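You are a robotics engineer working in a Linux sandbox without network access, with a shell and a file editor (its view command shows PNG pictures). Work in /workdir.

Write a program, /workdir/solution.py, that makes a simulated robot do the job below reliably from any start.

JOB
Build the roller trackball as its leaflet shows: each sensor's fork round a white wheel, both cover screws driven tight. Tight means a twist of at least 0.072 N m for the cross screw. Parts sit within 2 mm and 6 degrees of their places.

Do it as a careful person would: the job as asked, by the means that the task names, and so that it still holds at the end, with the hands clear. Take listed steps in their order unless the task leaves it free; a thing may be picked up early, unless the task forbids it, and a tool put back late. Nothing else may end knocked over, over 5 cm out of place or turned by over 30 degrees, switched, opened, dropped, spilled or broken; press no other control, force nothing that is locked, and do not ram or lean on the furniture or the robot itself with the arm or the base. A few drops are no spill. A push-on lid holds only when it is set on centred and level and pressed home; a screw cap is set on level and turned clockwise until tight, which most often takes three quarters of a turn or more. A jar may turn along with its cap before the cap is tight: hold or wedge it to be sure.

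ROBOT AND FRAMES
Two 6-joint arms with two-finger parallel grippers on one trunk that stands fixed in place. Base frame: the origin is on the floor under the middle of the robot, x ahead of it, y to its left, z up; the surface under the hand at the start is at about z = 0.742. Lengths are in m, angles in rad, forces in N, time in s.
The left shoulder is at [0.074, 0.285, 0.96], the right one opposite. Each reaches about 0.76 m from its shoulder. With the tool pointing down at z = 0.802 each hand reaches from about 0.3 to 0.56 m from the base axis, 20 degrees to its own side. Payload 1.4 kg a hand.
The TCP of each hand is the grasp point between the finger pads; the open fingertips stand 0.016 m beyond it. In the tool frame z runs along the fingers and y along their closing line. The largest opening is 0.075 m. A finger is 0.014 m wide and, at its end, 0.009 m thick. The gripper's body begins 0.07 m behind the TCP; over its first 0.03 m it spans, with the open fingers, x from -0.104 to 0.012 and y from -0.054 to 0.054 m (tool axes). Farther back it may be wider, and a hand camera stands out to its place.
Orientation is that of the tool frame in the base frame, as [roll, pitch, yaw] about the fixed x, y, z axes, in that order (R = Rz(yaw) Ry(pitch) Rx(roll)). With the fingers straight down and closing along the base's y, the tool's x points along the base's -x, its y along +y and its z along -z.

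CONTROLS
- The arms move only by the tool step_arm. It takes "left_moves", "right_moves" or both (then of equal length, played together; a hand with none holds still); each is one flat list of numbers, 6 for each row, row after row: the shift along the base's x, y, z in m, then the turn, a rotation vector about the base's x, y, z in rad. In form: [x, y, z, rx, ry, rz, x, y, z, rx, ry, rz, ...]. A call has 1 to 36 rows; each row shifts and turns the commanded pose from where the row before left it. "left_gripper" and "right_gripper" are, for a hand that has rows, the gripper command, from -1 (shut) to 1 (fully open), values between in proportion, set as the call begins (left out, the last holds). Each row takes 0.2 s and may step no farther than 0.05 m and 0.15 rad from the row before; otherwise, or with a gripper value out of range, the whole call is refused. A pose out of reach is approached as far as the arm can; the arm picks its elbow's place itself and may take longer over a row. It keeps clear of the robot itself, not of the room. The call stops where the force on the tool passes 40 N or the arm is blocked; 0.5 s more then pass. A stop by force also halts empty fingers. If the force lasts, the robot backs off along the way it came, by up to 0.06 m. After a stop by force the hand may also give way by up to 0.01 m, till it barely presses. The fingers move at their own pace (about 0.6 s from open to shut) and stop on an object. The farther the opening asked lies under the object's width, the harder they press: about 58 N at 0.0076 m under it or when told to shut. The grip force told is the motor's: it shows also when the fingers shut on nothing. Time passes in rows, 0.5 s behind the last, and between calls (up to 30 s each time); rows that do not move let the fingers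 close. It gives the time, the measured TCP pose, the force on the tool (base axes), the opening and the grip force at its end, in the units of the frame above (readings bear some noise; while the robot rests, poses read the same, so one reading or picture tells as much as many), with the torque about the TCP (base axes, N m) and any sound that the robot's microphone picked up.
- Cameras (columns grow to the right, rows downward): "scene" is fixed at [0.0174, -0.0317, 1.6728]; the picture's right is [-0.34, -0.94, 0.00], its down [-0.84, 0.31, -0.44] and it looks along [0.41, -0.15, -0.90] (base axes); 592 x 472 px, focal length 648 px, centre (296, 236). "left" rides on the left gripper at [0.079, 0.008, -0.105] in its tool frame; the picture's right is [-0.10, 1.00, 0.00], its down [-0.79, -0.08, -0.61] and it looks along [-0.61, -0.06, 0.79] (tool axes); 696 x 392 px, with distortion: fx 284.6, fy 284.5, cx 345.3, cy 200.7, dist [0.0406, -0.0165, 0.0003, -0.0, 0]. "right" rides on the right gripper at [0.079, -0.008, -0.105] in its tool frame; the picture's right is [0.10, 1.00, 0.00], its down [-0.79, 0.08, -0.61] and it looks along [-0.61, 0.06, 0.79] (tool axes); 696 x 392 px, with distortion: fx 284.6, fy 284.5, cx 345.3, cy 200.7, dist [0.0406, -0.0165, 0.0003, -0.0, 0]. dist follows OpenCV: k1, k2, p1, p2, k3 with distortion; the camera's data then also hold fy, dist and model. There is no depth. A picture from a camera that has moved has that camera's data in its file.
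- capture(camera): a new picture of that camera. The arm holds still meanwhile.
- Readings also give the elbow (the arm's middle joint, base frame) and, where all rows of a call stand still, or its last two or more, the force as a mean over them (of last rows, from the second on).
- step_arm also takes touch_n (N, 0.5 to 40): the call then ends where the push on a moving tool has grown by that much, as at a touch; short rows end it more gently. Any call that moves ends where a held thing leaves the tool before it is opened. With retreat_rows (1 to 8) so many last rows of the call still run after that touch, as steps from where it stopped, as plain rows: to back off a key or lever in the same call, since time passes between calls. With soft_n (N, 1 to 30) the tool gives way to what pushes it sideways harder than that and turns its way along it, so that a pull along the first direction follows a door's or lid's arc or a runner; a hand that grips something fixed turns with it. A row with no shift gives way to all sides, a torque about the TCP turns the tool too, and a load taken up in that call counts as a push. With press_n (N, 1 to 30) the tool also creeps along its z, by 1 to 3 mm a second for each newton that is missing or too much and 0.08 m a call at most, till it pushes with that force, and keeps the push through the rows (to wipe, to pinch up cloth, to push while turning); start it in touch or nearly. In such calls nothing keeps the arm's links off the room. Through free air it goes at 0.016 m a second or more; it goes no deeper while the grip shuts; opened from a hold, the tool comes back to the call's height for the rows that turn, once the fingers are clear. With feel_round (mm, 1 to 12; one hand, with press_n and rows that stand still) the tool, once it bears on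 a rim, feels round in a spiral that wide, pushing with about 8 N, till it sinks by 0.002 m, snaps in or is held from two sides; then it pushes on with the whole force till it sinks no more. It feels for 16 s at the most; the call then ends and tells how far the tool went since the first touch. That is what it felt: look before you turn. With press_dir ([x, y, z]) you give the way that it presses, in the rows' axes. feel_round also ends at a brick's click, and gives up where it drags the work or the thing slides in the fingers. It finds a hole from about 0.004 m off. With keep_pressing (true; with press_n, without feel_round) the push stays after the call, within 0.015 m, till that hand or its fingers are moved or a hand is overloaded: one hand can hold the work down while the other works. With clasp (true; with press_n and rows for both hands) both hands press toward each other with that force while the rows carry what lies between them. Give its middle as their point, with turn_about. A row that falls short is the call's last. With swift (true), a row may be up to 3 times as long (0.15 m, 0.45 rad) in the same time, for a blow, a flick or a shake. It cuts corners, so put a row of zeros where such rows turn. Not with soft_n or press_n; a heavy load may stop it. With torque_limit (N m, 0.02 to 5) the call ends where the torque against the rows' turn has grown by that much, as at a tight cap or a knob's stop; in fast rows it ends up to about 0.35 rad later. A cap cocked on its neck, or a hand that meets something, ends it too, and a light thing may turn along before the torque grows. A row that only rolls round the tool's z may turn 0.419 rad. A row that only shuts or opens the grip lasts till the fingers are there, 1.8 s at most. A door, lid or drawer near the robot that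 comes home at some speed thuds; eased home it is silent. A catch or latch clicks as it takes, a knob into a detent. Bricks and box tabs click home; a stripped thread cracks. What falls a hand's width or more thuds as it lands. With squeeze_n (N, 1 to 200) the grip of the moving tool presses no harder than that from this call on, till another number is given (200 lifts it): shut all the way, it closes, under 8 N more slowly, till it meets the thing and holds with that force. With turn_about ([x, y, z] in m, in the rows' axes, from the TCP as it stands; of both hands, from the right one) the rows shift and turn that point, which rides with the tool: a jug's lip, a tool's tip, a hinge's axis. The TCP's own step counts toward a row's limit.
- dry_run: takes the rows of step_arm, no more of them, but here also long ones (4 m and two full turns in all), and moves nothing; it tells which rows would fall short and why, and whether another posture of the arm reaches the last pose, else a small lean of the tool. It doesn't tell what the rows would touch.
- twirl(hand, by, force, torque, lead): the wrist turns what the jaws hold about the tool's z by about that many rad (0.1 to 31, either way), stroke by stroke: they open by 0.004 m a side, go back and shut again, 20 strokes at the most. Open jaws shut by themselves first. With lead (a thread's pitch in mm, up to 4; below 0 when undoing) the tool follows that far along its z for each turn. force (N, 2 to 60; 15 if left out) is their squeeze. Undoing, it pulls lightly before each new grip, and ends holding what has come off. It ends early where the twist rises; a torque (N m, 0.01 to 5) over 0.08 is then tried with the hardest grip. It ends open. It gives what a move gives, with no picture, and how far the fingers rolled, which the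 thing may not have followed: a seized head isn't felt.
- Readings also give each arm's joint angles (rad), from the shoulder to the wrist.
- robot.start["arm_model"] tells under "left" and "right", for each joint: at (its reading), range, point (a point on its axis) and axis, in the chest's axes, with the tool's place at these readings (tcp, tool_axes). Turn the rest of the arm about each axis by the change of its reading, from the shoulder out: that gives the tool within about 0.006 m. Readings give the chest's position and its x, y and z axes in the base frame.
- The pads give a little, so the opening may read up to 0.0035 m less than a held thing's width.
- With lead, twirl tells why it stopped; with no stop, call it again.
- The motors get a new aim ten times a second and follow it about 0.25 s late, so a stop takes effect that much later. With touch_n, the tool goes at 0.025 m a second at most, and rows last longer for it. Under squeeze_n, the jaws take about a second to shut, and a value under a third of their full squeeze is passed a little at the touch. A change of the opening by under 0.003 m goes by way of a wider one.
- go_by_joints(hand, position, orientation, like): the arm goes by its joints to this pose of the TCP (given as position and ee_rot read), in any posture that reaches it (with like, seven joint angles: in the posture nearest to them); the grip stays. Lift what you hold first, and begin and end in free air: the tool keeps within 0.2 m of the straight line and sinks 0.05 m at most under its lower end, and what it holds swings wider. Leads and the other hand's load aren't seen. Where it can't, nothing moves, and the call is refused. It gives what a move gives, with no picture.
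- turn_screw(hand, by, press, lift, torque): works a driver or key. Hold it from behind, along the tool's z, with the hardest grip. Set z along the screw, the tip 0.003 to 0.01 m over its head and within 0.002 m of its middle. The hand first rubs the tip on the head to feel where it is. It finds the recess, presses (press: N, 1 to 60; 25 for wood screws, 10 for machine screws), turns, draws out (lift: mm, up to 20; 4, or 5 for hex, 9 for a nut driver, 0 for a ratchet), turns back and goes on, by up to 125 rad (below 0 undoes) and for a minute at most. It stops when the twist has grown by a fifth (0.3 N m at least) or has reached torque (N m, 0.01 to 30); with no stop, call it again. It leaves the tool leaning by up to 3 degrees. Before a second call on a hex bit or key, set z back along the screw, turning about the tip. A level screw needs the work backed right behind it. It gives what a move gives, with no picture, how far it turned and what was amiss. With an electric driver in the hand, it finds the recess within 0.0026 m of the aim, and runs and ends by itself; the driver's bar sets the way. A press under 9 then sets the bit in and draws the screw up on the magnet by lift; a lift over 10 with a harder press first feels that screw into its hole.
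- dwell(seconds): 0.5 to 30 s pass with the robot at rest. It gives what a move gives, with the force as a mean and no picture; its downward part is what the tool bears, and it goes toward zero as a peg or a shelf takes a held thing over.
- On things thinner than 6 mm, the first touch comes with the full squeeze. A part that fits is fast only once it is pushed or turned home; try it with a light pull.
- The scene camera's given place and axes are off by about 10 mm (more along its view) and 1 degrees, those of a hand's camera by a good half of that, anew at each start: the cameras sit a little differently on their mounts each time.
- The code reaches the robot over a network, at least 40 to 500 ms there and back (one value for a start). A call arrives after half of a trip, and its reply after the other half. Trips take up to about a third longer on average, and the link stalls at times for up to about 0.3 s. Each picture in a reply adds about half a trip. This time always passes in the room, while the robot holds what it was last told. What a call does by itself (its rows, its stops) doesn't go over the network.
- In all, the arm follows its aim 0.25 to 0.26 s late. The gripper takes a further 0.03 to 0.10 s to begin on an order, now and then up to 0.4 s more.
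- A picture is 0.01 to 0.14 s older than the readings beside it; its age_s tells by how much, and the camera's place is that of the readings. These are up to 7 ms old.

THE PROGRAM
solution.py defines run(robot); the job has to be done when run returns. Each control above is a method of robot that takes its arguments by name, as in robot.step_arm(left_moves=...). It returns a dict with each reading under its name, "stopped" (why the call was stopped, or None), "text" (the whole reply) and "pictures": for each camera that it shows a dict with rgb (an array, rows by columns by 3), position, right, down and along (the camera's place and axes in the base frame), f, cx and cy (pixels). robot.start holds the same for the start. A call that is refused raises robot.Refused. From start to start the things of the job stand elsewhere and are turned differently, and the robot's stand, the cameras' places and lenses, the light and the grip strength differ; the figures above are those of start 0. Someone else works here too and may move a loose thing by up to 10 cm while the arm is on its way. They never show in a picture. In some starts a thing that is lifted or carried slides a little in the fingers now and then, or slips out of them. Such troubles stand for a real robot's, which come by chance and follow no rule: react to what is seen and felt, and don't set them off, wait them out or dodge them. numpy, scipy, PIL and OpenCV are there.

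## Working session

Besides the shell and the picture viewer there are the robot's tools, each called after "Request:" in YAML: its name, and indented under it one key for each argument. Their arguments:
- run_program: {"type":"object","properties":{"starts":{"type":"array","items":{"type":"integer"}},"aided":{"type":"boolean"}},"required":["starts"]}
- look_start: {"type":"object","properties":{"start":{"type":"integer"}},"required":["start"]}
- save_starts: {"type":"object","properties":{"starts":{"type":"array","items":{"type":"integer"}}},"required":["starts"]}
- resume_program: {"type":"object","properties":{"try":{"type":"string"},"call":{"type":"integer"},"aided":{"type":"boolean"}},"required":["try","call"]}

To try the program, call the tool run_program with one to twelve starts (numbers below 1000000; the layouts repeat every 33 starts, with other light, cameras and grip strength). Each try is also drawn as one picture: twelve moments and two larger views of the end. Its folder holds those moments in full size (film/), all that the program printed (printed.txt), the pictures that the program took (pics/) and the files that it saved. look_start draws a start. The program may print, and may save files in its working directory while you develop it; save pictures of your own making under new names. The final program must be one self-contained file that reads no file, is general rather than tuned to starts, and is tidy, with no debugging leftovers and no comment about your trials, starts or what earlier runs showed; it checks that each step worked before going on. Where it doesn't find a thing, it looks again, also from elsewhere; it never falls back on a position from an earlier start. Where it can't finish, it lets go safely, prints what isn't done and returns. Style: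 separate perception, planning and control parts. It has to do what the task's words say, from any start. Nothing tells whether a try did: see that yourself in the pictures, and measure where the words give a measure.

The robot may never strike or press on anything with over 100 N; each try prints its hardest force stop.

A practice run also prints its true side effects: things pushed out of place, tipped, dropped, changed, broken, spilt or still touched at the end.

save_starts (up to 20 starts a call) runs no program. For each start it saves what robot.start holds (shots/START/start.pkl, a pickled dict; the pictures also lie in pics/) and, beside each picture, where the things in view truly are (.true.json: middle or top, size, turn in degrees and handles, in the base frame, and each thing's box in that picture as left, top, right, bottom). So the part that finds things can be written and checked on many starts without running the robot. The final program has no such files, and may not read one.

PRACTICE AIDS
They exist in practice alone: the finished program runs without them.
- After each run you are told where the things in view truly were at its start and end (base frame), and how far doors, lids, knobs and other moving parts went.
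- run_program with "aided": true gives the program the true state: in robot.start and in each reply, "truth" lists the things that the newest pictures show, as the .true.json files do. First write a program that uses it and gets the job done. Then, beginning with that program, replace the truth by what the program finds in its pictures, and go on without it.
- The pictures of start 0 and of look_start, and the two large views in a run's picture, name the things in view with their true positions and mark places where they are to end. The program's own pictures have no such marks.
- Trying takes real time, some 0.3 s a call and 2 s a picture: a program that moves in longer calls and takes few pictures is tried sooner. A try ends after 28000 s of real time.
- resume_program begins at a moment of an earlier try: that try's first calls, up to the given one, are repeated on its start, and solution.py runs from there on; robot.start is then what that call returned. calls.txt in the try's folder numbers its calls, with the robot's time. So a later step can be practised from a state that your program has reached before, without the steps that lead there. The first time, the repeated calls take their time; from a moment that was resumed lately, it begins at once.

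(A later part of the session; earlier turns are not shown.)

```bash
cd /workdir && cat src/i_*.py src/k_*.py
```

```text
# ======================================================================================
# Control
# ======================================================================================

def eased(count):
    """Shares of a way, from just after its start to its end, that begin and end gently."""
    return (1 - np.cos(np.pi * np.arange(1, count + 1) / count)) / 2


class Arm:
    """Moves one soft arm: it leads each joint by its friction, and learns that friction as it goes."""

    STIFFNESS = np.array([80, 80, 80, 10, 10, 10])
    BANDS = np.array([9, 26.5, 16, 13.5, 15, 12.3]) * 1e-3
    CENTRES = np.array([0, -4, -2.5, -2, 0, 0]) * 1e-3
    SCATTER = np.array([2.0, 3.0, 3.5, 3.0, 2.0, 2.0]) * 1e-3
    WEIGHTS = {HOUSING: 6.9, COVER: 1.5, DRIVER: 1.0}

    def __init__(self, robot, world, name):
        self.robot, self.world, self.name = robot, world, name
        self.hand, self.chain = world.hands[name], world.hands[name].chain
        self.command = self.chain.tool_at(self.hand.read)
        self.adrift = False
        self.friction = np.c_[self.CENTRES, self.BANDS]
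        self.friction_spread = np.array([np.diag([3e-3, 0.2 * band]) ** 2 for band in self.BANDS])

    def call(self, control, **arguments):
        """Runs one of the robot's controls and takes in its readings."""
        try:
            reply = getattr(self.robot, control)(**arguments)
        except self.robot.Refused as refusal:
            raise Trouble(str(refusal)) from None
        for hand in self.world.hands.values():
            hand.note(reply)
        return reply

    def held(self):
        return next((thing for thing in self.world.things.values() if thing.carrier is self.hand), None)

    def let_drift(self):
        """Notes that the robot has moved the commanded pose by itself."""
        self.command, self.adrift = self.chain.tool_at(self.hand.read), True

    def send(self, commands, **options):
        """Commands a row of joint readings, as steps of the tool; the robot takes these to four decimals."""
        rows = []
        for goal in self.chain.tool_at(np.clip(commands, *self.chain.limits.T)):
            gap = gap_between(self.command, goal)
            for left in range(int(max(np.linalg.norm(gap[:3]) / 0.049, np.linalg.norm(gap[3:]) / 0.147)) + 1, 0, -1):
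                rows.append((gap_between(self.command, goal) / left).round(4))
                self.command = moved_by(self.command, rows[-1])
        for first in range(0, len(rows), 36):
            reply = self.call("step_arm", **{self.name + "_moves": np.concatenate(rows[first:first + 36]).tolist()}, **options)
            reason = reply["stopped"] or next((key for key in reply if "out of reach" in key), None)
            if reason:
                self.let_drift()
                raise Trouble(reason)

    def lead(self, path):
        """For a path of true joint angles: the commands, and at its end the readings, ways of moving and slack command."""
        at, reads = self.hand.read, self.hand.read_of(np.array(path))
        ways, commands = np.zeros(6), []
        for read, load, (centre, band) in zip(reads, self.bearing(reads), self.friction.T + self.loaded(reads)):
            moving = np.abs(read - at) > 4e-4
            ways, at = np.where(moving, np.sign(read - at), ways), np.where(moving, read, at)
            commands.append(at + centre + load + ways * band)
        return commands, at, ways, at + centre

    def pressing(self, force, joints, point=np.zeros(3)):
        """The lead that makes a point of the tool press down with a force, at one set of joint angles or many."""
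        tools, points, axes = self.chain.forward(joints)
        return -force * np.cross(axes, apply(tools, point[None]) - points)[..., 2] / self.STIFFNESS

    def follow(self, path, push=0.0, opening=None):
        """Takes the joints along a path of true angles, pushes down at its end, and leaves them slack."""
        commands, at, ways, slack = self.lead(path)
        load = self.bearing(at)
        if push:
            commands += [commands[-1] + share * (self.pressing(push, at) - load) for share in (0.5, 1)]
        self.send(commands + [commands[-1]] * 2 + [slack if push else slack + load], **self.jaws(opening))
        if not push and not self.adrift:
            self.learn(ways, at - self.hand.read)

    def bearing(self, reads):
        """The lead that each joint needs to bear the weight of the held thing."""
        thing = self.held()
        return self.pressing(-self.WEIGHTS.get(thing.shape, 0), reads, thing.frame[:3, 3]) if thing else np.zeros_like(reads)

    def loaded(self, reads):
        """How the arm's weight shifts and widens the friction of the shoulder and the elbow."""
        tools, points, axes = self.chain.forward(reads)
        masses = np.stack([points[:, 2], points[:, 3], tools[:, :3] @ [-0.03, 0, -0.1, 1]], 1)
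        loads = np.zeros((len(reads), 1, 6))
        for joint, usual in ((1, 0.8), (2, 0.4)):
            loads[:, 0, joint] = np.abs(np.cross(axes[:, joint, None], masses - points[:, joint, None])[..., 2] @ [1, 0.8, 1]) - usual
        return loads * [[-6e-3], [26e-3]]

    def learn(self, ways, lags):
        for joint in np.flatnonzero(ways):
            slope = np.array([1, ways[joint]])
            spread = self.friction_spread[joint] + np.diag([1.0e-3, 0.5e-3]) ** 2
            gain = spread @ slope / (slope @ spread @ slope + self.SCATTER[joint] ** 2)
            self.friction[joint] += gain * np.clip(lags[joint], -8e-3, 8e-3)
            self.friction_spread[joint] = spread - np.outer(gain, slope @ spread)
        usual, leeway = np.c_[self.CENTRES, self.BANDS], np.c_[2 * self.SCATTER, 0.4 * self.BANDS]
        self.friction = np.clip(self.friction, usual - leeway, usual + leeway)

    def jaws(self, opening):
        return {} if opening is None else {self.name + "_gripper": float(np.clip(opening / 0.0375 - 1, -1, 1))}

    def set_jaws(self, opening, **options):
        self.send([self.chain.solve(self.command)] * 2, **self.jaws(opening), **options)

    def grasp(self, grip):
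        """Shuts the jaws; they open again unless they meet the width of the grip."""
        self.set_jaws(0, squeeze_n=200)
        if -4.5 * MM < self.hand.opening - grip.width < 2 * MM:
            return True
        self.set_jaws(grip.opening)
        return False

    def swing(self, stations, opening=None):
        """Moves by the joints through some stations."""
        stations = np.array([self.hand.joints(), *stations])
        places = self.chain.tool_at(stations)[:, :3, 3]
        rows = np.maximum(np.linalg.norm(np.diff(places, axis=0), axis=1) / 0.026,
                          np.abs(np.diff(stations, axis=0)).max(1) / 0.085) + 0.1
        marks = np.r_[0, np.cumsum(rows)]
        shares = eased(int(marks[-1]) + 3) * marks[-1]
        self.follow(np.array([np.interp(shares, marks, column) for column in stations.T]).T, opening=opening)

    def line(self, goals, pace, start=None):
        """Joint angles along straight lines through some poses of the tool."""
        poses = [self.hand.where() if start is None else start]
        for goal in goals:
            gap = gap_between(poses[-1], goal)
            count = int(max(np.linalg.norm(gap[:3]) / pace, np.linalg.norm(gap[3:]) / (8 * pace))) + 2
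            poses += [moved_by(poses[-1], gap * share) for share in eased(count)]
        path = self.chain.solve(np.array(poses[1:]))
        if self.chain.leeway(self.hand.read_of(path)).min() < -0.02:
            raise Trouble(f"the {self.name} hand cannot reach that far")
        return list(path)

    def slide(self, *goals, pace=6 * MM, push=0.0):
        self.follow(self.line(goals, pace), push)

    def rise(self, height, pace=6 * MM):
        self.slide(shift(z=height) @ self.hand.where(), pace=pace)

    def resync(self):
        """Makes the commanded pose known again; the hand has to be in free air."""
        tool = self.chain.tool_at(self.hand.read)
        self.call("go_by_joints", hand=self.name, position=tool[:3, 3].tolist(),
                  orientation=Rotation.from_matrix(tool[:3, :3]).as_euler("xyz").tolist())
        self.command, self.adrift = tool, False
        self.set_jaws(None)

    def misfit(self, goal, point, size):
        """The weighted error at a point of the tool, and how each joint changes it."""
        tool, weights = self.hand.where(), np.array([1, 1, 1, 0.6 * size, 0.6 * size, size])
        slopes = adjoint(pose(-tool[:3, :3] @ point)) @ self.chain.jacobian(self.hand.joints())
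        return weights * gap_between(tool @ pose(point), goal @ pose(point)), weights[:, None] * slopes

    def trim(self, goal, point, size, tolerance, landing=False):
        """Works off a small error with as few joints as will do; for a landing the shoulder is left to finish it."""
        for patience in np.linspace(1, 2.4, 12):
            error, slopes = self.misfit(goal, point, size)
            if landing:
                along = np.outer(unit(slopes[:, 1]), unit(slopes[:, 1]))
                error, slopes = error - along @ error, slopes - 0.75 * along @ slopes
            if np.linalg.norm(error) < tolerance * patience:
                return
            steps = [np.linalg.lstsq(slopes * used, error, rcond=1e-3)[0]
                     for used in itertools.product((0, 1), (0,) if landing else (0, 1), *[(0, 1)] * 4) if any(used)]
            scatter = (0.6 * self.SCATTER * np.linalg.norm(slopes, axis=0)) ** 2
            step = min(steps, key=lambda step: np.sum((error - slopes @ step) ** 2) + scatter @ (np.abs(step) > 1e-9)
                       + (8 * MM) ** 2 * step @ step)
            self.follow([self.hand.joints() + step])

    def poised(self, goal, height):
        """The pose from which the shoulder alone brings the tool down by a height to a goal."""
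        joints = self.chain.solve(goal)
        joints[1] += height / self.chain.jacobian(joints)[2, 1]
        return self.chain.tool_at(joints)

    def dip(self, goal, point):
        """Joint angles by which the shoulder alone takes a point of the tool to its height at a goal."""
        error, slopes = self.misfit(goal, point, 0)
        return [self.hand.joints() + np.eye(6)[1] * share * error[2] / slopes[2, 1] for share in (*eased(5), 1)]

    def land(self, goal, point, depth, push):
        """Lowers the tool by the shoulder alone to the height of a goal, then straight on by a depth."""
        path = self.dip(goal, point)
        rim = self.chain.tool_at(path[-1])
        self.follow(path + self.line([shift(z=-depth) @ rim], 1.5 * MM, rim), push)

    def orbit(self, point, angles, pitch=0.0):
        """Joint angles that turn the tool about the line from its wrist to a point, and lower it as along a thread."""
        start, axis = self.hand.where() @ pose(point), unit(point - self.chain.wrist)
        return self.chain.solve(np.array([shift(z=-pitch * angle / (2 * np.pi)) @ start @ turn(*angle * axis) @ pose(-point)
                                          for angle in angles]))

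    def half_turn(self, point, force, pitch):
        """The commands that press a point of the tool down (three rows), then take the tool half a turn round it."""
        path = self.orbit(point, np.r_[0, 0, np.linspace(0, np.pi, 25)], pitch) + [0, 1e-3, 0, 0, 0, 0]
        return self.lead(path)[0] + self.pressing(force, path, point) * np.r_[0.5, np.ones(len(path) - 1)][:, None]

    def view(self):
        return View(self.hand, Picture(self.robot.capture(camera=self.name)["pictures"][self.name], self.hand.gain))


class Job(Handler):
    """The steps of the leaflet."""

    # For each kind of part: the height over its seat at which it meets the rim, and the height it comes from.
    ENTRIES = {ENCODER: (3.2 * MM, 0.03), IDLER: (3.2 * MM, 0.03), SENSOR: (10.4 * MM, 0.035), BALL: (1.5 * MM, 0.045),
               COVER: (3.2 * MM, 0.055), SCREW: (10.8 * MM, 0.04)}

    def steps(self):
        return [("find the parts", self.find_parts),
                ("place the housing", self.place_housing),
                ("fit the encoder rollers", lambda: self.fit_all("encoder roller", ENCODER_SEATS)),
                ("fit the idler roller", lambda: self.fit_all("idler roller", [IDLER_SEAT])),
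                ("fit the sensors", lambda: self.fit_all("sensor", SENSOR_SEATS)),
                ("set the ball in", lambda: self.fit_all("ball", [BALL_SEAT])),
                ("put the cover on", self.close),
                ("put the screws in", lambda: self.fit_all("screw", SCREW_SEATS)),
                ("drive the screws tight", self.drive_screws),
                ("put the screwdriver back", self.return_driver),
                ("take the hands clear", self.withdraw)]

    def attempt(self, name, step):
        """Runs a step, again after each trouble; returns whether it was done."""
        for count in range(5):
            try:
                if count:
                    self.recover()
                step()
                return True
            except Trouble as trouble:
                print(f"{name}: {trouble}")
        return False

    def recover(self):
        """Brings the hands into free air, and finds again what is no longer where it was."""
        for arm in 2 * list(self.arms.values()):
            self.regain(arm)
        lost = [thing for thing in self.things.values() if thing.lost]
        for thing in lost:
            del self.things[thing.name]
        if lost:
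            self.find_parts()

    def named(self, kind):
        return [thing for name, thing in self.things.items() if name.startswith(kind)]

    def find_parts(self):
        unseen = self.look_around()
        if unseen:
            raise Trouble("cannot see the " + " and the ".join(unseen))
        rest = self.things["rest"]
        rest.shape = REST
        for name, shape, frame in zip(("encoder roller 1", "encoder roller 2", "idler roller", "screw 1", "screw 2"),
                                      (ENCODER, ENCODER, IDLER, SCREW, SCREW), ROLLER_RESTS + SCREW_RESTS):
            self.things.setdefault(name, Thing(name, shape, frame, rest))
        self.survey.chart()
        self.find_small(["ball"], BALL, self.survey.blobs(RED, 0.03, (1100, 3200)))
        self.find_small(["sensor 1", "sensor 2"], SENSOR, self.survey.blobs(GREEN, 0.022, (50, 800)))
        self.survey.chart()

    def find_small(self, names, shape, places):
        """Takes a close look at some places until the named things are found."""
        names = [name for name in names if name not in self.things]
        for place in places[:7]:
            if not names:
                return
            if any(np.linalg.norm((thing.where()[:3, 3] - place)[:2]) < 15 * MM for thing in self.things.values()):
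                continue
            try:
                hand, tool = self.planner.vantage(place)
            except Trouble:
                continue
            arm = self.use(hand)
            self.travel(arm, tool, 0.075)
            view = self.look(arm)
            fit = self.survey.identify(view, shape, place, [shift(z=0.03 * (shape is BALL))])
            if fit.share > 0.55:
                frame = view.camera() @ fit.frame
                thing = Thing(names.pop(0), shape, pose(frame[:3, 3]) if shape is BALL else levelled(frame))
                self.world.set_down(thing)
                self.world.observe(view, thing)
        if names:
            raise Trouble("cannot find the " + " and the ".join(names))

    def place_housing(self):
        """Turns and shifts the housing, where that brings its seats within easier reach."""
        housing = self.things["housing"]
        groups = [(self.named("encoder roller"), ENCODER_SEATS), (self.named("idler roller"), [IDLER_SEAT]),
                  (self.named("sensor"), SENSOR_SEATS)]
        for _ in range(3):
            poses, costs = self.planner.stations(housing, groups)
            cost, hand, grip, index = self.planner.transfer(housing, poses, costs, 0.05)
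            if cost + 5 > costs[0]:
                return
            self.take(hand, housing, grip, 0.05)
            self.lay_down(housing, poses[index])
            if costs[index] < costs.min() + 5:
                return

    def fit_all(self, kind, seats):
        while any(part.carrier is not self.things["housing"] for part in self.named(kind)):
            self.fit_one_of(kind, seats)

    def fit_one_of(self, kind, seats):
        """Brings one of the loose parts of a kind to one of the empty seats."""
        housing = self.things["housing"]
        parts = [part for part in self.named(kind) if part.carrier is not housing]
        seats = [seat for seat in seats if not any(
            part.carrier is housing and np.linalg.norm((part.frame - seat)[:3, 3]) < 8 * MM for part in self.named(kind))]
        entry, lift = self.ENTRIES[parts[0].shape]
        turns = np.array(symmetries_of(parts[0].shape))

        def plan(part, seat):
            return self.planner.transfer(part, housing.where() @ seat @ turns, lift=lift)

        costs = np.array([[min(plan(part, seat)[0], 30) for seat in seats] for part in parts])
        order = min(itertools.permutations(range(len(seats))), key=lambda order: costs[range(len(parts)), order].sum())
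        first = min(range(len(parts)), key=lambda k: (not isinstance(parts[k].carrier, Hand), costs[k, order[k]]))
        part, seat = parts[first], seats[order[first]]
        if part.shape is SENSOR and costs[first, order[first]] > 9:
            self.regrip(part, housing.where() @ seat)
        if not isinstance(part.carrier, Hand):
            _, hand, grip, _ = self.feasible(plan(part, seat), part)
            self.take(hand, part, grip)
        self.insert(part, seat @ turns[self.feasible(plan(part, seat), part)[3]], entry, lift, 4.0)
        self.locate(self.arms[self.nearest_hand(part)], part)

    def close(self):
        """Puts the cover on; from then on the housing and all that is in it count as one thing."""
        self.fit_all("cover", [COVER_SEAT])
        housing = self.things["housing"]
        self.survey.wanted.remove(self.things["cover"])
        for part in [part for part in self.things.values() if part.carrier is housing]:
            del self.things[part.name]
        housing.shape = CLOSED

    def drive_screws(self):
        """The left hand picks the screwdriver up, and the right hand takes it over from behind and turns it."""
        driver = self.things["driver"]
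        if driver.carrier is None:
            self.driver_place = driver.where()
            _, hand, self.driver_grip, _ = self.feasible(self.planner.transfer(driver, [self.MEETING], lift=0, hands=["left"]), driver)
            self.take(hand, driver, self.driver_grip)
        if driver.carrier.name == "left":
            self.pass_over(driver, DRIVING_GRIP)
        for screw in self.named("screw"):
            if not screw.tight:
                Screwing(self, screw).run()
                screw.tight = True

    def return_driver(self):
        driver = self.things["driver"]
        if driver.carrier.name == "right":
            self.pass_over(driver, self.driver_grip)
        self.lay_down(driver, self.driver_place)

    def withdraw(self):
        for arm in self.arms.values():
            self.park(arm)

    def nearest_hand(self, thing):
        return min(HANDS, key=lambda name: np.linalg.norm((self.world.hands[name].where() - thing.where())[:3, 3]))

    @staticmethod
    def feasible(plan, thing):
        if not np.isfinite(plan[0]):
            raise Trouble(f"there is no room or reach to move the {thing.name}")
        return plan

    def regrip(self, part, seat):
        """Stands a part down where it can be taken by a grip that suits its seat."""
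        poses, onward = self.planner.relay(part, seat)
        _, hand, grip, index = self.feasible(self.planner.transfer(part, poses, onward), part)
        if part.carrier is not hand:
            self.take(hand, part, grip)
        self.lay_down(part, poses[index])
```

```bash
cd /workdir && cat src/j_*.py; cat dev/harness.py dev/trailer.py dev/build.sh
```

```text
def spiral(attempt, spacing):
    """Where to aim, beside the believed place, after some attempts that have missed."""
    return spacing * np.sqrt(attempt) * np.array([np.cos(2.4 * attempt), np.sin(2.4 * attempt), 0])


class Missing(Trouble):
    """A thing is not where it was believed to be."""

    def __init__(self, thing):
        super().__init__(f"the {thing.name} is not where it was expected")
        thing.lost = True


class Handler:
    """The skills that the steps of the job are made of: looking, taking, fitting and laying down."""

    OUTLOOKS = dict(right=[(0.25, -0.34, 0.97, 0, -14), (0.33, -0.34, 0.97, 0, 0), (0.41, -0.34, 0.97, 0, 17),
                           (0.41, -0.13, 0.97, 0, 17), (0.33, -0.13, 0.96, 0, 0), (0.25, -0.13, 0.97, 0, -14)],
                    left=[(0.25, 0.12, 0.97, 0, -14), (0.33, 0.12, 0.96, 0, 0), (0.41, 0.12, 0.97, 0, 17)])
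    PARKS = dict(left=tool_down(0.25, 0.42, 0.98, 20), right=tool_down(0.25, -0.45, 0.98, -20))
    MEETING = flat(0.40, 0.07, 60 * DEG, 0.9) @ turn(y=25 * DEG) @ turn(x=-20 * DEG)
    RUN_UPS = dict(left=0.06, right=0.1)
    OFFERED = np.array([4 * MM, 4 * MM, 4 * MM, 1 * DEG, 1.5 * DEG, 1.5 * DEG])
    IN_JAWS = np.array([0.6 * MM, 0.15 * MM, 0.6 * MM, 0.4 * DEG, 0.6 * DEG, 0.4 * DEG])
    SLIPPED = np.array([3 * MM, 0.3 * MM, 3 * MM, 1 * DEG, 5 * DEG, 1 * DEG])
    COCKED = np.array([0.6 * MM, 0.3 * MM, 0.6 * MM, 10 * DEG, 4 * DEG, 0.4 * DEG])
    IN_SEAT = np.array([1.2 * MM, 1.2 * MM, 1.0 * MM, 1.5 * DEG, 1.5 * DEG, 2 * DEG])

    def __init__(self, robot):
        self.world = World(robot.start)
        self.things = self.world.things
        self.survey = Survey(self.world)
        self.planner = Planner(self.world, self.survey)
        self.arms = {name: Arm(robot, self.world, name) for name in HANDS}

    def travel(self, arm, goal, opening=None):
        """Takes a hand to a pose by a clear way."""
        arm.swing(self.planner.way(arm.hand, arm.chain.solve(goal)), opening)

    def regain(self, arm):
        """After a trouble: notes whether the hand has lost its load, and brings it into free air."""
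        thing = arm.held()
        if thing and arm.hand.opening < 0.55 * thing.grip.width:
            thing.hand_over(None)
            thing.lost = True
        if arm.adrift or arm.hand.where()[2, 3] < TABLE + 0.07:
            arm.swing([self.planner.lifted(arm.hand, arm.hand.joints(), 0.05)])
        if arm.adrift:
            arm.resync()

    def park(self, arm):
        if np.linalg.norm(gap_between(arm.hand.where(), self.PARKS[arm.name])[:3]) > 0.04:
            self.travel(arm, self.PARKS[arm.name], None if arm.held() else 0.075)

    def use(self, hand):
        """The arm of a hand, once the other arm is out of its way."""
        self.park(next(arm for arm in self.arms.values() if arm.hand is not hand))
        return self.arms[hand.name]

    def look_around(self):
        """Surveys the table with both hand cameras; returns the names of the large things not seen."""
        views = []
        for name, outlooks in self.OUTLOOKS.items():
            arm = self.use(self.world.hands[name])
            for outlook in outlooks:
                goal = arm.chain.tool_at(arm.hand.true_of(arm.chain.solve(tool_down(*outlook))))
                self.travel(arm, goal, None if arm.held() else 0.075)
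                views.append(arm.view())
        return self.survey.take_in(views)

    def look(self, arm, wanted=None):
        """Takes a picture and learns from the things on the table that it shows; one of them has to show."""
        view = arm.view()
        self.world.age(view)
        lying = [thing for thing in self.things.values() if thing.carrier is None and not thing.lost]
        for thing in sorted(lying, key=lambda thing: thing is wanted):
            if thing is wanted:
                if not self.world.observe(view, thing, least=0.4):
                    raise Missing(thing)
            elif thing in self.survey.wanted and view.shows(apply(thing.where(), thing.shape.points)).mean() > 0.45:
                self.world.observe(view, thing, least=0.53)
        return view

    def locate(self, arm, thing):
        """Looks at a thing that lies on the table or on another thing; a glinting screw is placed by what bears it."""
        view = self.look(arm, thing.root())
        if thing.carrier and thing.shape is not SCREW and not self.world.inspect(view, thing, self.IN_SEAT):
            raise Missing(thing)

    def check_held(self, view, thing, fresh=False):
        """Measures how a thing sits in the jaws; once that is known, only a clear slip changes the belief."""
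        pivot, believed = inverse(thing.frame) @ spot(0, 0, 11), inverse(view.camera()) @ thing.where()

        def match(spread, start=None):
            return self.world.match(view, thing, adjoint(pivot) @ np.diag(spread ** 2) @ adjoint(pivot).T, start)

        if thing.shape is SCREW:
            fit = max((match(self.COCKED, believed @ pivot @ turn(x=sideways * DEG, y=forward * DEG) @ inverse(pivot))
                       for sideways in (0, -6, 6, -12, 12, -18, 18) for forward in (0, -10, 10)), key=lambda fit: fit.count)
        else:
            near, far = match(self.IN_JAWS), match(self.SLIPPED)
            fit = far if far.count > 1.35 * near.count and far.share > 0.5 else near
        if fit.share < 0.3:
            raise Trouble(f"the {thing.name} does not sit in the hand as expected")
        step = step_of(inverse(believed) @ fit.frame)
        if fresh or step @ fit.information @ step > 80:
            thing.frame = thing.frame @ nudge(step)

    def take(self, hand, thing, grip, lift=Planner.HOVER):
        """Picks a thing up, and checks that it is in the hand."""
        arm = self.use(hand)
        if thing.carrier is None:
            self.world.loosen(thing, [1 * MM, 1 * MM, 0, 0, 0, 0.5 * DEG])
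        self.travel(arm, shift(z=Planner.HOVER) @ thing.where() @ grip.frame, grip.opening)
        self.locate(arm, thing)
        arm.slide(shift(z=14 * MM) @ thing.where() @ grip.frame, thing.where() @ grip.frame)
        self.locate(arm, thing)
        arm.trim(thing.where() @ grip.frame, np.array([0, 0, 11 * MM]), 20 * MM, 0.35 * MM if thing.shape is SCREW else 0.6 * MM)
        base = thing.root()
        if not arm.grasp(grip):
            arm.rise(Planner.HOVER)
            raise Trouble(f"the jaws did not close on the {thing.name} as expected")
        thing.hold(hand, grip, thing.where())
        if base is not thing:
            self.world.loosen(base, [1 * MM, 1 * MM, 0, 0, 0, 0.5 * DEG])
        arm.slide(shift(z=8 * MM) @ hand.where(), shift(z=lift) @ hand.where())
        if thing.shape is not SCREW:
            self.check_held(arm.view(), thing, fresh=True)

    def release(self, arm, thing, carrier):
        """Opens the jaws and lifts the hand off a thing."""
        arm.set_jaws(thing.grip.opening)
        if carrier is None:
            thing.frame, thing.carrier = levelled(thing.where(), LYING_DRIVER if thing.shape is DRIVER else np.eye(4)), None
            self.world.set_down(thing, 2 * MM)
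        else:
            thing.hand_over(carrier)
        arm.slide(shift(z=14 * MM) @ arm.hand.where(), shift(z=Planner.HOVER) @ arm.hand.where())

    def lay_down(self, thing, place):
        """Sets a held thing down on the table, and looks where it has come to lie."""
        arm = self.use(thing.carrier)
        self.travel(arm, shift(z=0.05 if thing.shape is HOUSING else Planner.HOVER) @ place @ inverse(thing.frame))
        self.check_held(self.look(arm), thing)
        goal = place @ inverse(thing.frame)
        arm.slide(shift(z=4 * MM) @ goal)
        arm.slide(shift(z=-1 * MM) @ goal, pace=1.5 * MM, push=1.0)
        self.release(arm, thing, None)
        self.locate(arm, thing)

    def insert(self, thing, seat, entry, lift, push):
        """Lowers a held part into its seat in the housing; it meets the seat's rim at a height over it."""
        arm, housing = self.use(thing.carrier), self.things["housing"]
        size = np.ptp(thing.shape.corners, axis=0)[:2].max() / 2

        def goal(height):
            return shift(z=height) @ housing.where() @ seat @ inverse(thing.frame)

        def above_seat():
            return (inverse(housing.where() @ seat) @ thing.where())[2, 3]

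        # Close over the seat the cover hides the housing, and a screw is lost against its hole.
        from_above = thing.shape in (COVER, SCREW)
        self.travel(arm, goal(lift))
        depth = min(entry + 0.5 * MM, 4.5 * MM)
        for attempt in range(7):
            self.check_held(self.look(arm, housing), thing, fresh=thing.shape is SCREW)
            tip = apply(thing.frame, [0, 0, thing.shape.corners[:, 2].min()])
            aside = pose(spiral(attempt, 0.6 * MM))
            arm.slide(*[goal(entry + 8 * MM)][:from_above or attempt == 0], arm.poised(aside @ goal(entry), 3.5 * MM))
            view = self.look(arm, None if thing.shape is COVER else housing)
            if thing.shape is not SCREW:
                self.check_held(view, thing)
            arm.trim(aside @ goal(entry), tip, size, 0.35 * MM, landing=True)
            arm.land(aside @ goal(entry), tip, depth, 1.0)
            self.world.loosen(housing, [0.7 * MM, 0.7 * MM, 0, 0, 0, 0.5 * DEG])
            if above_seat() < max(entry - 0.45 * depth, 1.8 * MM):
                arm.slide(shift(z=-above_seat() - 1 * MM) @ arm.hand.where(), pace=2 * MM, push=push)
                if above_seat() < max(0.25 * entry, 1.6 * MM):
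                    self.release(arm, thing, housing)
                    thing.frame = seat
                    return
            arm.rise((lift if from_above else entry + 5 * MM) - above_seat())
        arm.rise(lift - above_seat())
        raise Trouble(f"the {thing.name} does not go into its seat")

    def pass_over(self, thing, grip):
        """Hands a thing from one hand to the other in the air."""
        giver = self.use(thing.carrier)
        taker = next(arm for arm in self.arms.values() if arm is not giver)
        self.travel(giver, self.MEETING @ inverse(thing.frame))
        self.check_held(giver.view(), thing)
        offered = Thing(thing.name, thing.shape, thing.where())
        self.world.enrol(offered, self.OFFERED)

        def approach(distance):
            return offered.where() @ grip.frame @ shift(z=-distance)

        self.travel(taker, approach(self.RUN_UPS[taker.name]), grip.opening)
        for distance in (0.45 * self.RUN_UPS[taker.name], 0, None):
            view = taker.view()
            self.world.age(view)
            if not self.world.observe(view, offered, least=0.35):
                taker.slide(approach(self.RUN_UPS[taker.name]))
                raise Trouble(f"the {taker.name} hand does not see the {thing.name} where it is offered")
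            if distance is not None:
                taker.slide(approach(distance + 8 * MM), approach(distance))
        taker.trim(approach(0), np.zeros(3), 60 * MM, 1 * MM)
        if not taker.grasp(grip):
            taker.slide(approach(self.RUN_UPS[taker.name]))
            raise Trouble(f"the jaws did not close on the {thing.name} as expected")
        giver.set_jaws(thing.grip.opening)
        thing.hold(taker.hand, grip, offered.where())
        giver.slide(giver.hand.where() @ shift(z=-self.RUN_UPS[giver.name]))
        self.park(giver)
        self.check_held(taker.view(), thing, fresh=True)


class Screwing:
    """Drives one screw with the held screwdriver, half a turn at a stroke, until the wrist's roll lags behind its command."""

    RECESS, PITCH, PRESS = 2.8 * MM, 0.8 * MM, 7.0
    RISING_LAG, TIGHT_LAG = 0.03, 0.044
    SEATED = 48.1 * MM

    def __init__(self, handler, screw):
        self.handler, self.screw, self.driver = handler, screw, handler.things["driver"]
        self.arm = handler.use(self.driver.carrier)
        self.misses = 0

    def tip(self):
        return apply(self.driver.frame, DRIVER_TIP)

    def offset(self):
        """Where the tip is, from the bottom of the screw's recess."""
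        return apply(self.driver.where(), DRIVER_TIP) - self.screw.where()[:3, 3] + self.RECESS * UP

    def goal(self, height):
        """The tool's pose at the start of a stroke, with the tip at a height over the screw's head."""
        place = self.screw.where()[:3, 3] + spiral(self.misses, 0.7 * MM) + height * UP
        return self.handler.planner.driving(self.arm.hand, self.tip(), place)

    def run(self):
        arm, housing = self.arm, self.screw.carrier
        self.handler.travel(arm, self.goal(0.02))
        self.handler.check_held(self.handler.look(arm, housing), self.driver, fresh=True)
        arm.slide(arm.poised(self.goal(0), 4 * MM))
        for stroke in range(40):
            view = self.handler.look(arm, housing) if self.misses or stroke == 0 else arm.view()
            self.handler.check_held(view, self.driver, fresh=stroke == 0)
            arm.trim(self.goal(-0.5 * MM), self.tip(), 0.02, 0.6 * MM, landing=True)
            tight = self.stroke()
            if tight or self.misses > 11:
                break
            self.go_back()
        arm.rise(0.02)
        if not tight:
            raise Trouble(f"the {self.screw.name} does not come tight")

    def stroke(self):
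        """Sets the bit in, turns it and learns where the recess is; returns whether the screw came tight."""
        arm, screw = self.arm, self.screw
        arm.send(arm.lead(arm.dip(self.goal(-self.RECESS - 0.5 * MM), self.tip()))[0])
        commands = arm.half_turn(self.tip(), self.PRESS, self.PITCH)
        arm.send(commands[:3])
        start, done, lag = self.offset(), 3, 0.0

        def on_head():
            offset = self.offset()
            return offset[2] > -2.2 * MM and np.linalg.norm(start[:2]) < 3.5 * MM and np.linalg.norm((offset - start)[:2]) < 8 * MM

        while done < len(commands) and lag < self.TIGHT_LAG and on_head():
            rows = commands[done:done + (4 if lag < self.RISING_LAG else 1)]
            arm.send([*rows, rows[-1]])
            done, lag = done + len(rows), rows[-1][5] - arm.hand.read[5]
        depth, engaged = self.offset()[2], on_head() and self.offset()[2] < 1.2 * MM
        if on_head():
            sunk = (depth - self.RECESS * (not engaged) - self.PITCH / 2) / 2
            screw.frame = shift(z=max(sunk, self.SEATED - 1.5 * MM - screw.frame[2, 3])) @ screw.frame
        if engaged and start[2] < 1.5 * MM:
            screw.frame, self.misses = pose(0.6 * (start * [1, 1, 0]) @ screw.carrier.where()[:3, :3]) @ screw.frame, 0
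        self.misses += not engaged
        arm.follow([arm.hand.joints()])
        return engaged and lag >= self.TIGHT_LAG and screw.frame[2, 3] < self.SEATED + 2 * MM

    def go_back(self):
        """Draws the bit out and turns it back."""
        arm = self.arm
        if self.misses:
            arm.rise(self.RECESS + 6 * MM - self.offset()[2])
        else:
            arm.follow(arm.dip(self.goal(4 * MM), self.tip()))
        angle = arm.chain.solve(self.goal(0))[5] - arm.hand.joints()[5]
        path = list(arm.orbit(self.tip(), np.linspace(0, angle, int(abs(angle) / 0.14) + 2)))
        if self.misses:
            path += arm.line([arm.poised(self.goal(0), 4 * MM)], 6 * MM, arm.chain.tool_at(path[-1]))
        arm.follow(path)
"""Dev wrapper: logs replies and fits, checkpoints each step, resumes from a checkpoint."""
import sys,pickle,time,traceback,io,numpy as np,os
def dump(g,obj,f):
    shapes={id(v):k for k,v in g.items() if isinstance(v,g['Shape'])}
    class P(pickle.Pickler):
        def persistent_id(s,o):
            if isinstance(o,g['Shape']) and id(o) in shapes: return 'g:'+shapes[id(o)]
            if isinstance(o,type) and g.get(o.__name__) is o and o.__module__==g['Shape'].__module__: return 'g:'+o.__name__
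            if isinstance(o,Tap): return 'robot'
            if isinstance(o,g['View']): return 'none'
    P(f,protocol=4).dump(obj)
def load(g,f,robot=None):
    class U(pickle.Unpickler):
        def persistent_load(s,k): return robot if k=='robot' else None if k=='none' else g[k[2:]]
    return U(f).load()
class Tap:
    def __init__(s,robot,calls=0): s.robot=robot;s.start=robot.start;s.Refused=robot.Refused;s.calls=calls;s.log=[];s.pics=0;s.t=0
    def __getattr__(s,n):
        def f(**k):
            r=getattr(s.robot,n)(**k);s.calls+=1;s.t=r.get('time',s.t)
            if n=='capture': s.pics+=1
            s.log.append((s.calls,n,k,r))
            if n not in('capture','step_arm') or r.get('stopped'): say(f"#{s.calls} {n}: {r.get('stopped')} "+str({a:b for a,b in r.items() if not a.startswith(('left_','right_','chest')) and a not in('text','pictures','stopped','truth')})[:500])
            return r
        return f
OUT=[]
def say(*a): OUT.append(' '.join(map(str,a)));open('trace.txt','a').write(OUT[-1]+'\n')
def watch(g,tap,fits):
    np.set_printoptions(precision=1,suppress=True,linewidth=200);MM=1e-3;DEG=np.pi/180
    def six(v): return '['+' '.join(f'{x:.1f}' for x in v/np.array([MM]*3+[DEG]*3))+']'
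    g['six']=six;g['say']=say
    def pr(*a):
        say(f'!! #{tap.calls}',*a);print(f'#{tap.calls}',*a)
        if sys.exc_info()[0]: say(''.join(traceback.format_tb(sys.exc_info()[2])[1:]))
    g['print']=pr
    W=g['World'];A=g['Arm'];H=g['Handler']
    def wrap(C,n,after,before=None):
        o=getattr(C,n);o=getattr(o,'orig',o)
        def f(*a,**k):
            b=before(*a,**k) if before else None
            try: r=o(*a,**k)
            except Exception:
                if n=='check_held': after(None,b,*a,**k)
                raise
            after(r,b,*a,**k);return r
        f.orig=o;setattr(C,n,f)
    last={};recent=[]
    def m(r,b,s,view,thing,spread,start=None):
        recent.append(r);back=g['inverse'](view.camera());last.update(fit=r,guess=back@thing.where(),bodies=s.bodies(view,thing),up=back[:3,2],spread=spread)
    wrap(W,'match',m)
    def note(kind):
        def f(r,b,s,view,thing,*a,**k):
            F=last['fit'];c=getattr(view,'call',0)
            say(f"  #{c} {kind} {thing.name} {'ok' if r else 'FAIL'} {F.share:.2f} n{F.count:.0f} {six(g['step_of'](g['inverse'](last['guess'])@F.frame))}")
            keep(view,thing,F.frame)
        return f
    def keep(view,thing,frame):
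            fits.append(dict(call=getattr(view,'call',0),name=thing.name,shape=thing.shape,frame=frame,guess=last['guess'],spread=last['spread'],up=last['up'],bodies=[(x if x.materials[0]!='finger' else ('jaws',float(np.abs(x.pieces[0][0][:,1]).min()*2+.1)),y) for x,y in last['bodies']],gain=view.hand.gain,hand=view.hand.name))
    wrap(W,'observe',note('obs'));wrap(W,'inspect',note('ins'))
    def held(r,b,s,view,thing,*a,**k):
        d=g['step_of'](b[1]@thing.frame@g['inverse'](b[0])@g['inverse'](b[1]));say(f"  #{view.call} held {thing.name} "+' | '.join(f'{x.share:.2f} n{x.count:.0f}' for x in (recent[-2:] if thing.shape is not g['SCREW'] else [max(recent[-21:],key=lambda f:f.count)]))+(f' -> {six(d)}' if np.abs(d).max()>1e-9 else ''));keep(view,thing,g['inverse'](view.camera())@thing.where())
    wrap(H,'check_held',held,lambda s,view,thing,*a,**k:(thing.frame,g['spot'](0,0,-11)))
    wrap(A,'view',lambda r,b,s:setattr(r,'call',tap.calls))
    def fo(r,b,s,path,push=0.,opening=None):
        e=g['gap_between'](s.chain.tool_at(path[-1]),s.hand.where());say(f"  #{tap.calls} {s.name[0]} move{len(path)}{' push' if push else ''} err {six(e)} at {s.hand.where()[:3,3]/MM}")
    wrap(A,'follow',fo)
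    wrap(A,'set_jaws',lambda r,b,s,o,**k:say(f"  #{tap.calls} jaws {o} -> {s.hand.opening/MM:.1f} {tap.log[-1][3].get(s.name+'_finger_force')}N"))
    def rel(s,arm,thing,carrier): 
        if carrier is not None: say(f"  release {thing.name} at {six(g['step_of'](g['inverse'](carrier.where())@thing.where()))}")
    wrap(H,'release',lambda *a,**k:0,rel)
    wrap(H,'take',lambda *a,**k:0,lambda s,hand,thing,grip,*a,**k:say(f"  take {thing.name} {hand.name} tool z {(thing.where()@grip.frame)[:3,2].round(2).tolist()} x {(thing.where()@grip.frame)[:3,0].round(2).tolist()}"))
    S=g['Screwing']
    def st(r,b,s):
        L=[x for x in tap.log if x[0]>b[0]];T=[t for t in L[-1][3].get('truth',[]) if 'screw' in t['name'] and 'driver' not in t['name']]
        say(f"  #{tap.calls} STROKE {r} aimed {b[1]/MM} "+' '.join(sent[b[2]:])+f" head {s.screw.frame[:3,3]/MM} open {s.arm.hand.opening/MM:.1f} "+str([(t['centre'][2],t['yaw']) for t in T]))
        cur.clear()
    sent=[];cur=[]
    wrap(S,'stroke',st,lambda s:(cur.append(s),(tap.calls,s.offset(),len(sent)))[1])
    wrap(A,'send',lambda r,b,s,c,**k:sent.append(f"{(c[-1][5]-s.hand.read[5])*1e3:.0f}"+str(cur[0].offset()/MM).replace('  ',' ')) if cur else 0)
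    wrap(g['Survey'],'identify',lambda r,b,s,view,shape,place,*a:say(f'  #{view.call} identify {place/MM} {r.share:.2f} n{r.count:.0f}'))
def run(g,robot,resume=None,stop=99,extra=None,skip=()):
    t0=time.time();fits=[];first=0;i=-1;name=''
    if resume:
        calls=int(os.path.basename(resume).split('_')[2][:-4]);first=int(os.path.basename(resume).split('_')[1])
        tap=Tap(robot,calls);job=load(g,open(resume,'rb'),tap);job.survey.views=[]
    else: tap=Tap(robot);job=g['Job'](tap)
    watch(g,tap,fits)
    try:
        for i,(name,step) in enumerate(job.steps()):
            if i<first or i in skip: continue
            with open(f'ck_{i}_{tap.calls}.pkl','wb') as f: dump(g,job,f)
            if i>=stop: break
            say(f'== {i} {name} (call {tap.calls}, t {tap.t:.0f}, real {time.time()-t0:.0f})')
            if not job.attempt(name,step): raise RuntimeError('gave up')
        else:
            with open(f'ck_{max(i+1,first)}_{tap.calls}.pkl','wb') as f: dump(g,job,f)
        if extra: exec(open(extra).read(),dict(g,job=job,tap=tap))
        print(f'reached the end: {tap.calls} calls, {tap.pics} pictures, t {tap.t:.0f}, real {time.time()-t0:.0f}')
    except Exception as e:
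        say(traceback.format_exc());print('FAILED in',i,name,repr(e)[:200],'call',tap.calls)
    finally:
        with open('end.pkl','wb') as f: dump(g,job,f)
        with open('fits.pkl','wb') as f: dump(g,fits,f)
        import cv2
        for c,n,k,r in tap.log:
            for p in r.get('pictures',{}).values(): p['rgb']=cv2.imencode('.png',p['rgb'])[1] if p['rgb'].ndim==3 else p['rgb']
        pickle.dump(([{k:v for k,v in tap.start.items()}],tap.log),open('log.pkl','wb'))


# ---- development only ----
import sys as _sys
_sys.path.insert(0, "/workdir/dev")
import harness as _harness
def run(robot):
    _harness.run(globals(), robot, **_DEV)
#!/bin/bash
# usage: dev/build.sh 'dict(resume=...,stop=...)'   (no argument: dev build from the start)
cd /workdir; cat src/[a-y]_*.py dev/trailer.py > solution.py; echo "_DEV = ${1:-dict()}" >> solution.py; python -m py_compile solution.py && python -m pyflakes solution.py 2>/dev/null | grep -v "import" | head
```

```bash
cd /workdir && cat > tmp/m1.py <<'E'
import cv2,numpy as np,glob
ims=[]
for s in range(33):
    f=glob.glob(f'shots/{s}/pics/*scene.png')[0]
    im=cv2.resize(cv2.imread(f),(296,236),interpolation=cv2.INTER_AREA);cv2.putText(im,str(s),(4,18),0,.6,(0,0,255),2);ims.append(im)
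ims+=[ims[0]*0]*2
cv2.imwrite('tmp/v.png',np.vstack([np.hstack(ims[i:i+7]) for i in range(0,35,7)]))
E
python tmp/m1.py; for s in 0 1 2 3 5 8 9 10; do echo "== $s"; grep -E "^(==|!!)" runs/036_start$s/trace.txt | cut -c1-130 | grep -v "^== [01] " ; done | head -90; cat dev/ed.py dev/layout.py tmp/t12.py
```

```text
== 0
!! #37 place the housing: stopped in row 12 (right hand): the held thing left the tool; the commanded pose is now the measured one
== 2 fit the encoder rollers (call 76, t 218, real 313)
== 3 fit the idler roller (call 149, t 364, real 481)
== 4 fit the sensors (call 175, t 419, real 533)
== 5 set the ball in (call 227, t 527, real 646)
== 6 put the cover on (call 244, t 574, real 698)
!! #257 put the cover on: the housing is not where it was expected
!! #276 put the cover on: cannot see the cover
!! #279 put the cover on: the housing is not where it was expected
!! #298 put the cover on: cannot see the cover
!! #301 put the cover on: the housing is not where it was expected
== 1
!! #35 place the housing: the housing does not sit in the hand as expected
!! #37 place the housing: the housing is not where it was expected
!! #56 place the housing: cannot see the housing
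== 2
== 2 fit the encoder rollers (call 41, t 133, real 230)
== 3 fit the idler roller (call 110, t 283, real 397)
== 4 fit the sensors (call 136, t 344, real 449)
!! #207 fit the sensors: the sensor 2 does not go into its seat
== 5 set the ball in (call 282, t 636, real 774)
== 6 put the cover on (call 310, t 696, real 827)
!! #320 put the cover on: the housing is not where it was expected
!! #339 put the cover on: cannot see the cover
!! #342 put the cover on: the housing is not where it was expected
!! #361 put the cover on: cannot see the cover
!! #364 put the cover on: the housing is not where it was expected
== 3
== 2 fit the encoder rollers (call 44, t 128, real 230)
!! #140 fit the encoder rollers: the encoder roller 2 does not go into its seat
!! #192 fit the encoder rollers: the encoder roller 2 does not go into its seat
!! #243 fit the encoder rollers: the encoder roller 2 does not go into its seat
== 3 fit the idler roller (call 286, t 570, real 745)
== 4 fit the sensors (call 309, t 626, real 798)
!! #336 fit the sensors: the sensor 1 does not sit in the hand as expected
== 5 set the ball in (call 383, t 783, real 948)
== 6 put the cover on (call 404, t 836, real 1000)
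== 7 put the screws in (call 429, t 884, real 1045)
== 5
== 2 fit the encoder rollers (call 27, t 82, real 186)
== 3 fit the idler roller (call 79, t 207, real 321)
!! #93 fit the idler roller: the housing is not where it was expected
!! #116 fit the idler roller: the housing is not where it was expected
!! #139 fit the idler roller: the housing is not where it was expected
!! #162 fit the idler roller: the housing is not where it was expected
!! #185 fit the idler roller: the housing is not where it was expected
== 8
!! #38 place the housing: the housing does not sit in the hand as expected
!! #40 place the housing: the housing is not where it was expected
!! #59 place the housing: cannot see the housing
== 2 fit the encoder rollers (call 59, t 166, real 288)
!! #59 fit the encoder rollers: there is no room or reach to move the encoder roller 1
!! #59 fit the encoder rollers: there is no room or reach to move the encoder roller 1
!! #59 fit the encoder rollers: there is no room or reach to move the encoder roller 1
!! #59 fit the encoder rollers: there is no room or reach to move the encoder roller 1
!! #59 fit the encoder rollers: there is no room or reach to move the encoder roller 1
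== 9
== 2 fit the encoder rollers (call 42, t 129, real 209)
== 3 fit the idler roller (call 91, t 235, real 331)
== 4 fit the sensors (call 113, t 284, real 377)
== 5 set the ball in (call 164, t 398, real 486)
== 6 put the cover on (call 191, t 458, real 550)
== 7 put the screws in (call 214, t 507, real 605)
== 10
== 2 fit the encoder rollers (call 43, t 129, real 234)
== 3 fit the idler roller (call 124, t 284, real 413)
== 4 fit the sensors (call 148, t 330, real 462)
!! #195 fit the sensors: the sensor 2 is not where it was expected
== 5 set the ball in (call 241, t 510, real 652)
== 6 put the cover on (call 260, t 558, real 709)
!! #270 put the cover on: the housing is not where it was expected
!! #289 put the cover on: cannot see the cover
!! #292 put the cover on: the housing is not where it was expected
!! #311 put the cover on: cannot see the cover
!! #314 put the cover on: the housing is not where it was expected
def sub(f,a,b,n=1):
    f='/workdir/src/'+f if '/' not in f else f
    s=open(f).read();assert s.count(a)==n,(f,a,s.count(a));open(f,'w').write(s.replace(a,b))
def between(f,a,b,new):
    f='/workdir/src/'+f if '/' not in f else f
    s=open(f).read();i=s.index(a);j=s.index(b,i) if b else len(s);open(f,'w').write(s[:i]+new+s[j:])
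def app(f,new): open('/workdir/src/'+f if '/' not in f else f,'a').write(new)
from lib import *
def layout(s):
    """world + planner from the truth of a start"""
    st=shot(s);W=World(st);T=truths(s);S=Survey(W);N={t['name']:t for t in T}
    def put(n,sh,F): t=Thing(n,sh,F);W.set_down(t);return t
    def fl(t): return flat(*t['centre'][:2],t['yaw']*DEG)
    put('housing',HOUSING,fl(N['trackball housing']));put('cover',COVER,fl(N['trackball cover']))
    if 'blue screwdriver' in N: put('driver',DRIVER,fl(N['blue screwdriver'])@LYING_DRIVER)
    e=N.get('brass idler roller')
    R=levelled(flat(*e['centre'][:2],(e['yaw']+90)*DEG)@inverse(ROLLER_RESTS[2]))
    if np.sin(yaw_of(R))>0: R=levelled(flat(*e['centre'][:2],(e['yaw']-90)*DEG)@inverse(ROLLER_RESTS[2]))
    rest=put('rest',REST,R)
    for n,sh,f in zip(('encoder 1','encoder 2','idler','screw 1','screw 2'),(ENCODER,ENCODER,IDLER,SCREW,SCREW),ROLLER_RESTS+SCREW_RESTS): W.things[n]=Thing(n,sh,f,rest)
    put('ball',BALL,shift(*N['red ball']['centre']))
    for i,t in enumerate([t for t in T if 'sensor' in t['name']][:2]): put(f'sensor {i+1}',SENSOR,fl(t))
    P=CHART.places(np.indices(CHART.size).transpose(1,2,0));L=apply(inverse(R),np.dstack([P,P[...,:1]*0+TABLE]))
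    S.heights=np.clip(2.75*(L[...,1]-.052-.035),0,.27)*(P[...,1]>R[1,3]-.3)
    S.heights=np.maximum(S.heights,.06*((P[...,1]>.23)&(P[...,0]>.42)))
    for t in T:
        if 'tray' in t['name']: S.heights=np.maximum(S.heights,.04*(np.linalg.norm(P-t['centre'][:2],axis=2)<.035))
    S.bare=(S.heights==0)&(P[...,0]>W.things['housing'].frame[0,3]-.09)&(P[...,1]<.12)&(P[...,1]>-.5)
    return W,S,Planner(W,S)
import sys;sys.path.insert(0,'/workdir/dev')
from layout import *
import time
for s in map(int,sys.argv[1:]):
    W,S,P=layout(s);T=W.things
    H=T['housing'];out=f'{s:2d} ({H.frame[0,3]:.2f},{H.frame[1,3]:.2f},{yaw_of(H.frame)/DEG:4.0f})';t0=time.time()
    G=[([T['encoder 1'],T['encoder 2']],ENCODER_SEATS),([T['idler']],[IDLER_SEAT]),([T['sensor 1'],T['sensor 2']],SENSOR_SEATS)]
    poses,costs=P.stations(H,G);c,h,g,k=P.transfer(H,poses,costs,.05);out+=f' n{len(poses):3d} stay {costs[0]:4.0f} best {costs.min():4.1f} mv {c:4.1f}'
    if c+3<costs[0]: H.frame=poses[k];out+=f' {h.name[0]}({H.frame[0,3]:.2f},{H.frame[1,3]:.2f},{yaw_of(H.frame)/DEG:4.0f})'
    else: out+=' '*19
    out+=f' {time.time()-t0:2.0f}s'
    for parts,seats in G:
        seats=list(seats)
        tab={(p.name,i):P.transfer(p,[H.frame@st@y for y in symmetries_of(p.shape)]) for p in parts for i,st in enumerate(seats)}
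        o=min(itertools.permutations(range(len(seats))),key=lambda o:sum(min(tab[p.name,i][0],20) for p,i in zip(parts,o)))
        for p,i in zip(parts,o):
            c,h,g,k=tab[p.name,i]
            if c>8 and p.shape is SENSOR:
                ps,ex=P.relay(p,H.frame@seats[i]);c,h,g,k=P.transfer(p,ps,ex);out+='|R'
            else: out+='| '
            out+=f'{h.name[0]}{c:4.1f}' if h else 'NONE '
            p.carrier,p.frame=H,seats[i]
    print(out,f'r {P.screw_reach(H.frame):.2f}',flush=True)
```

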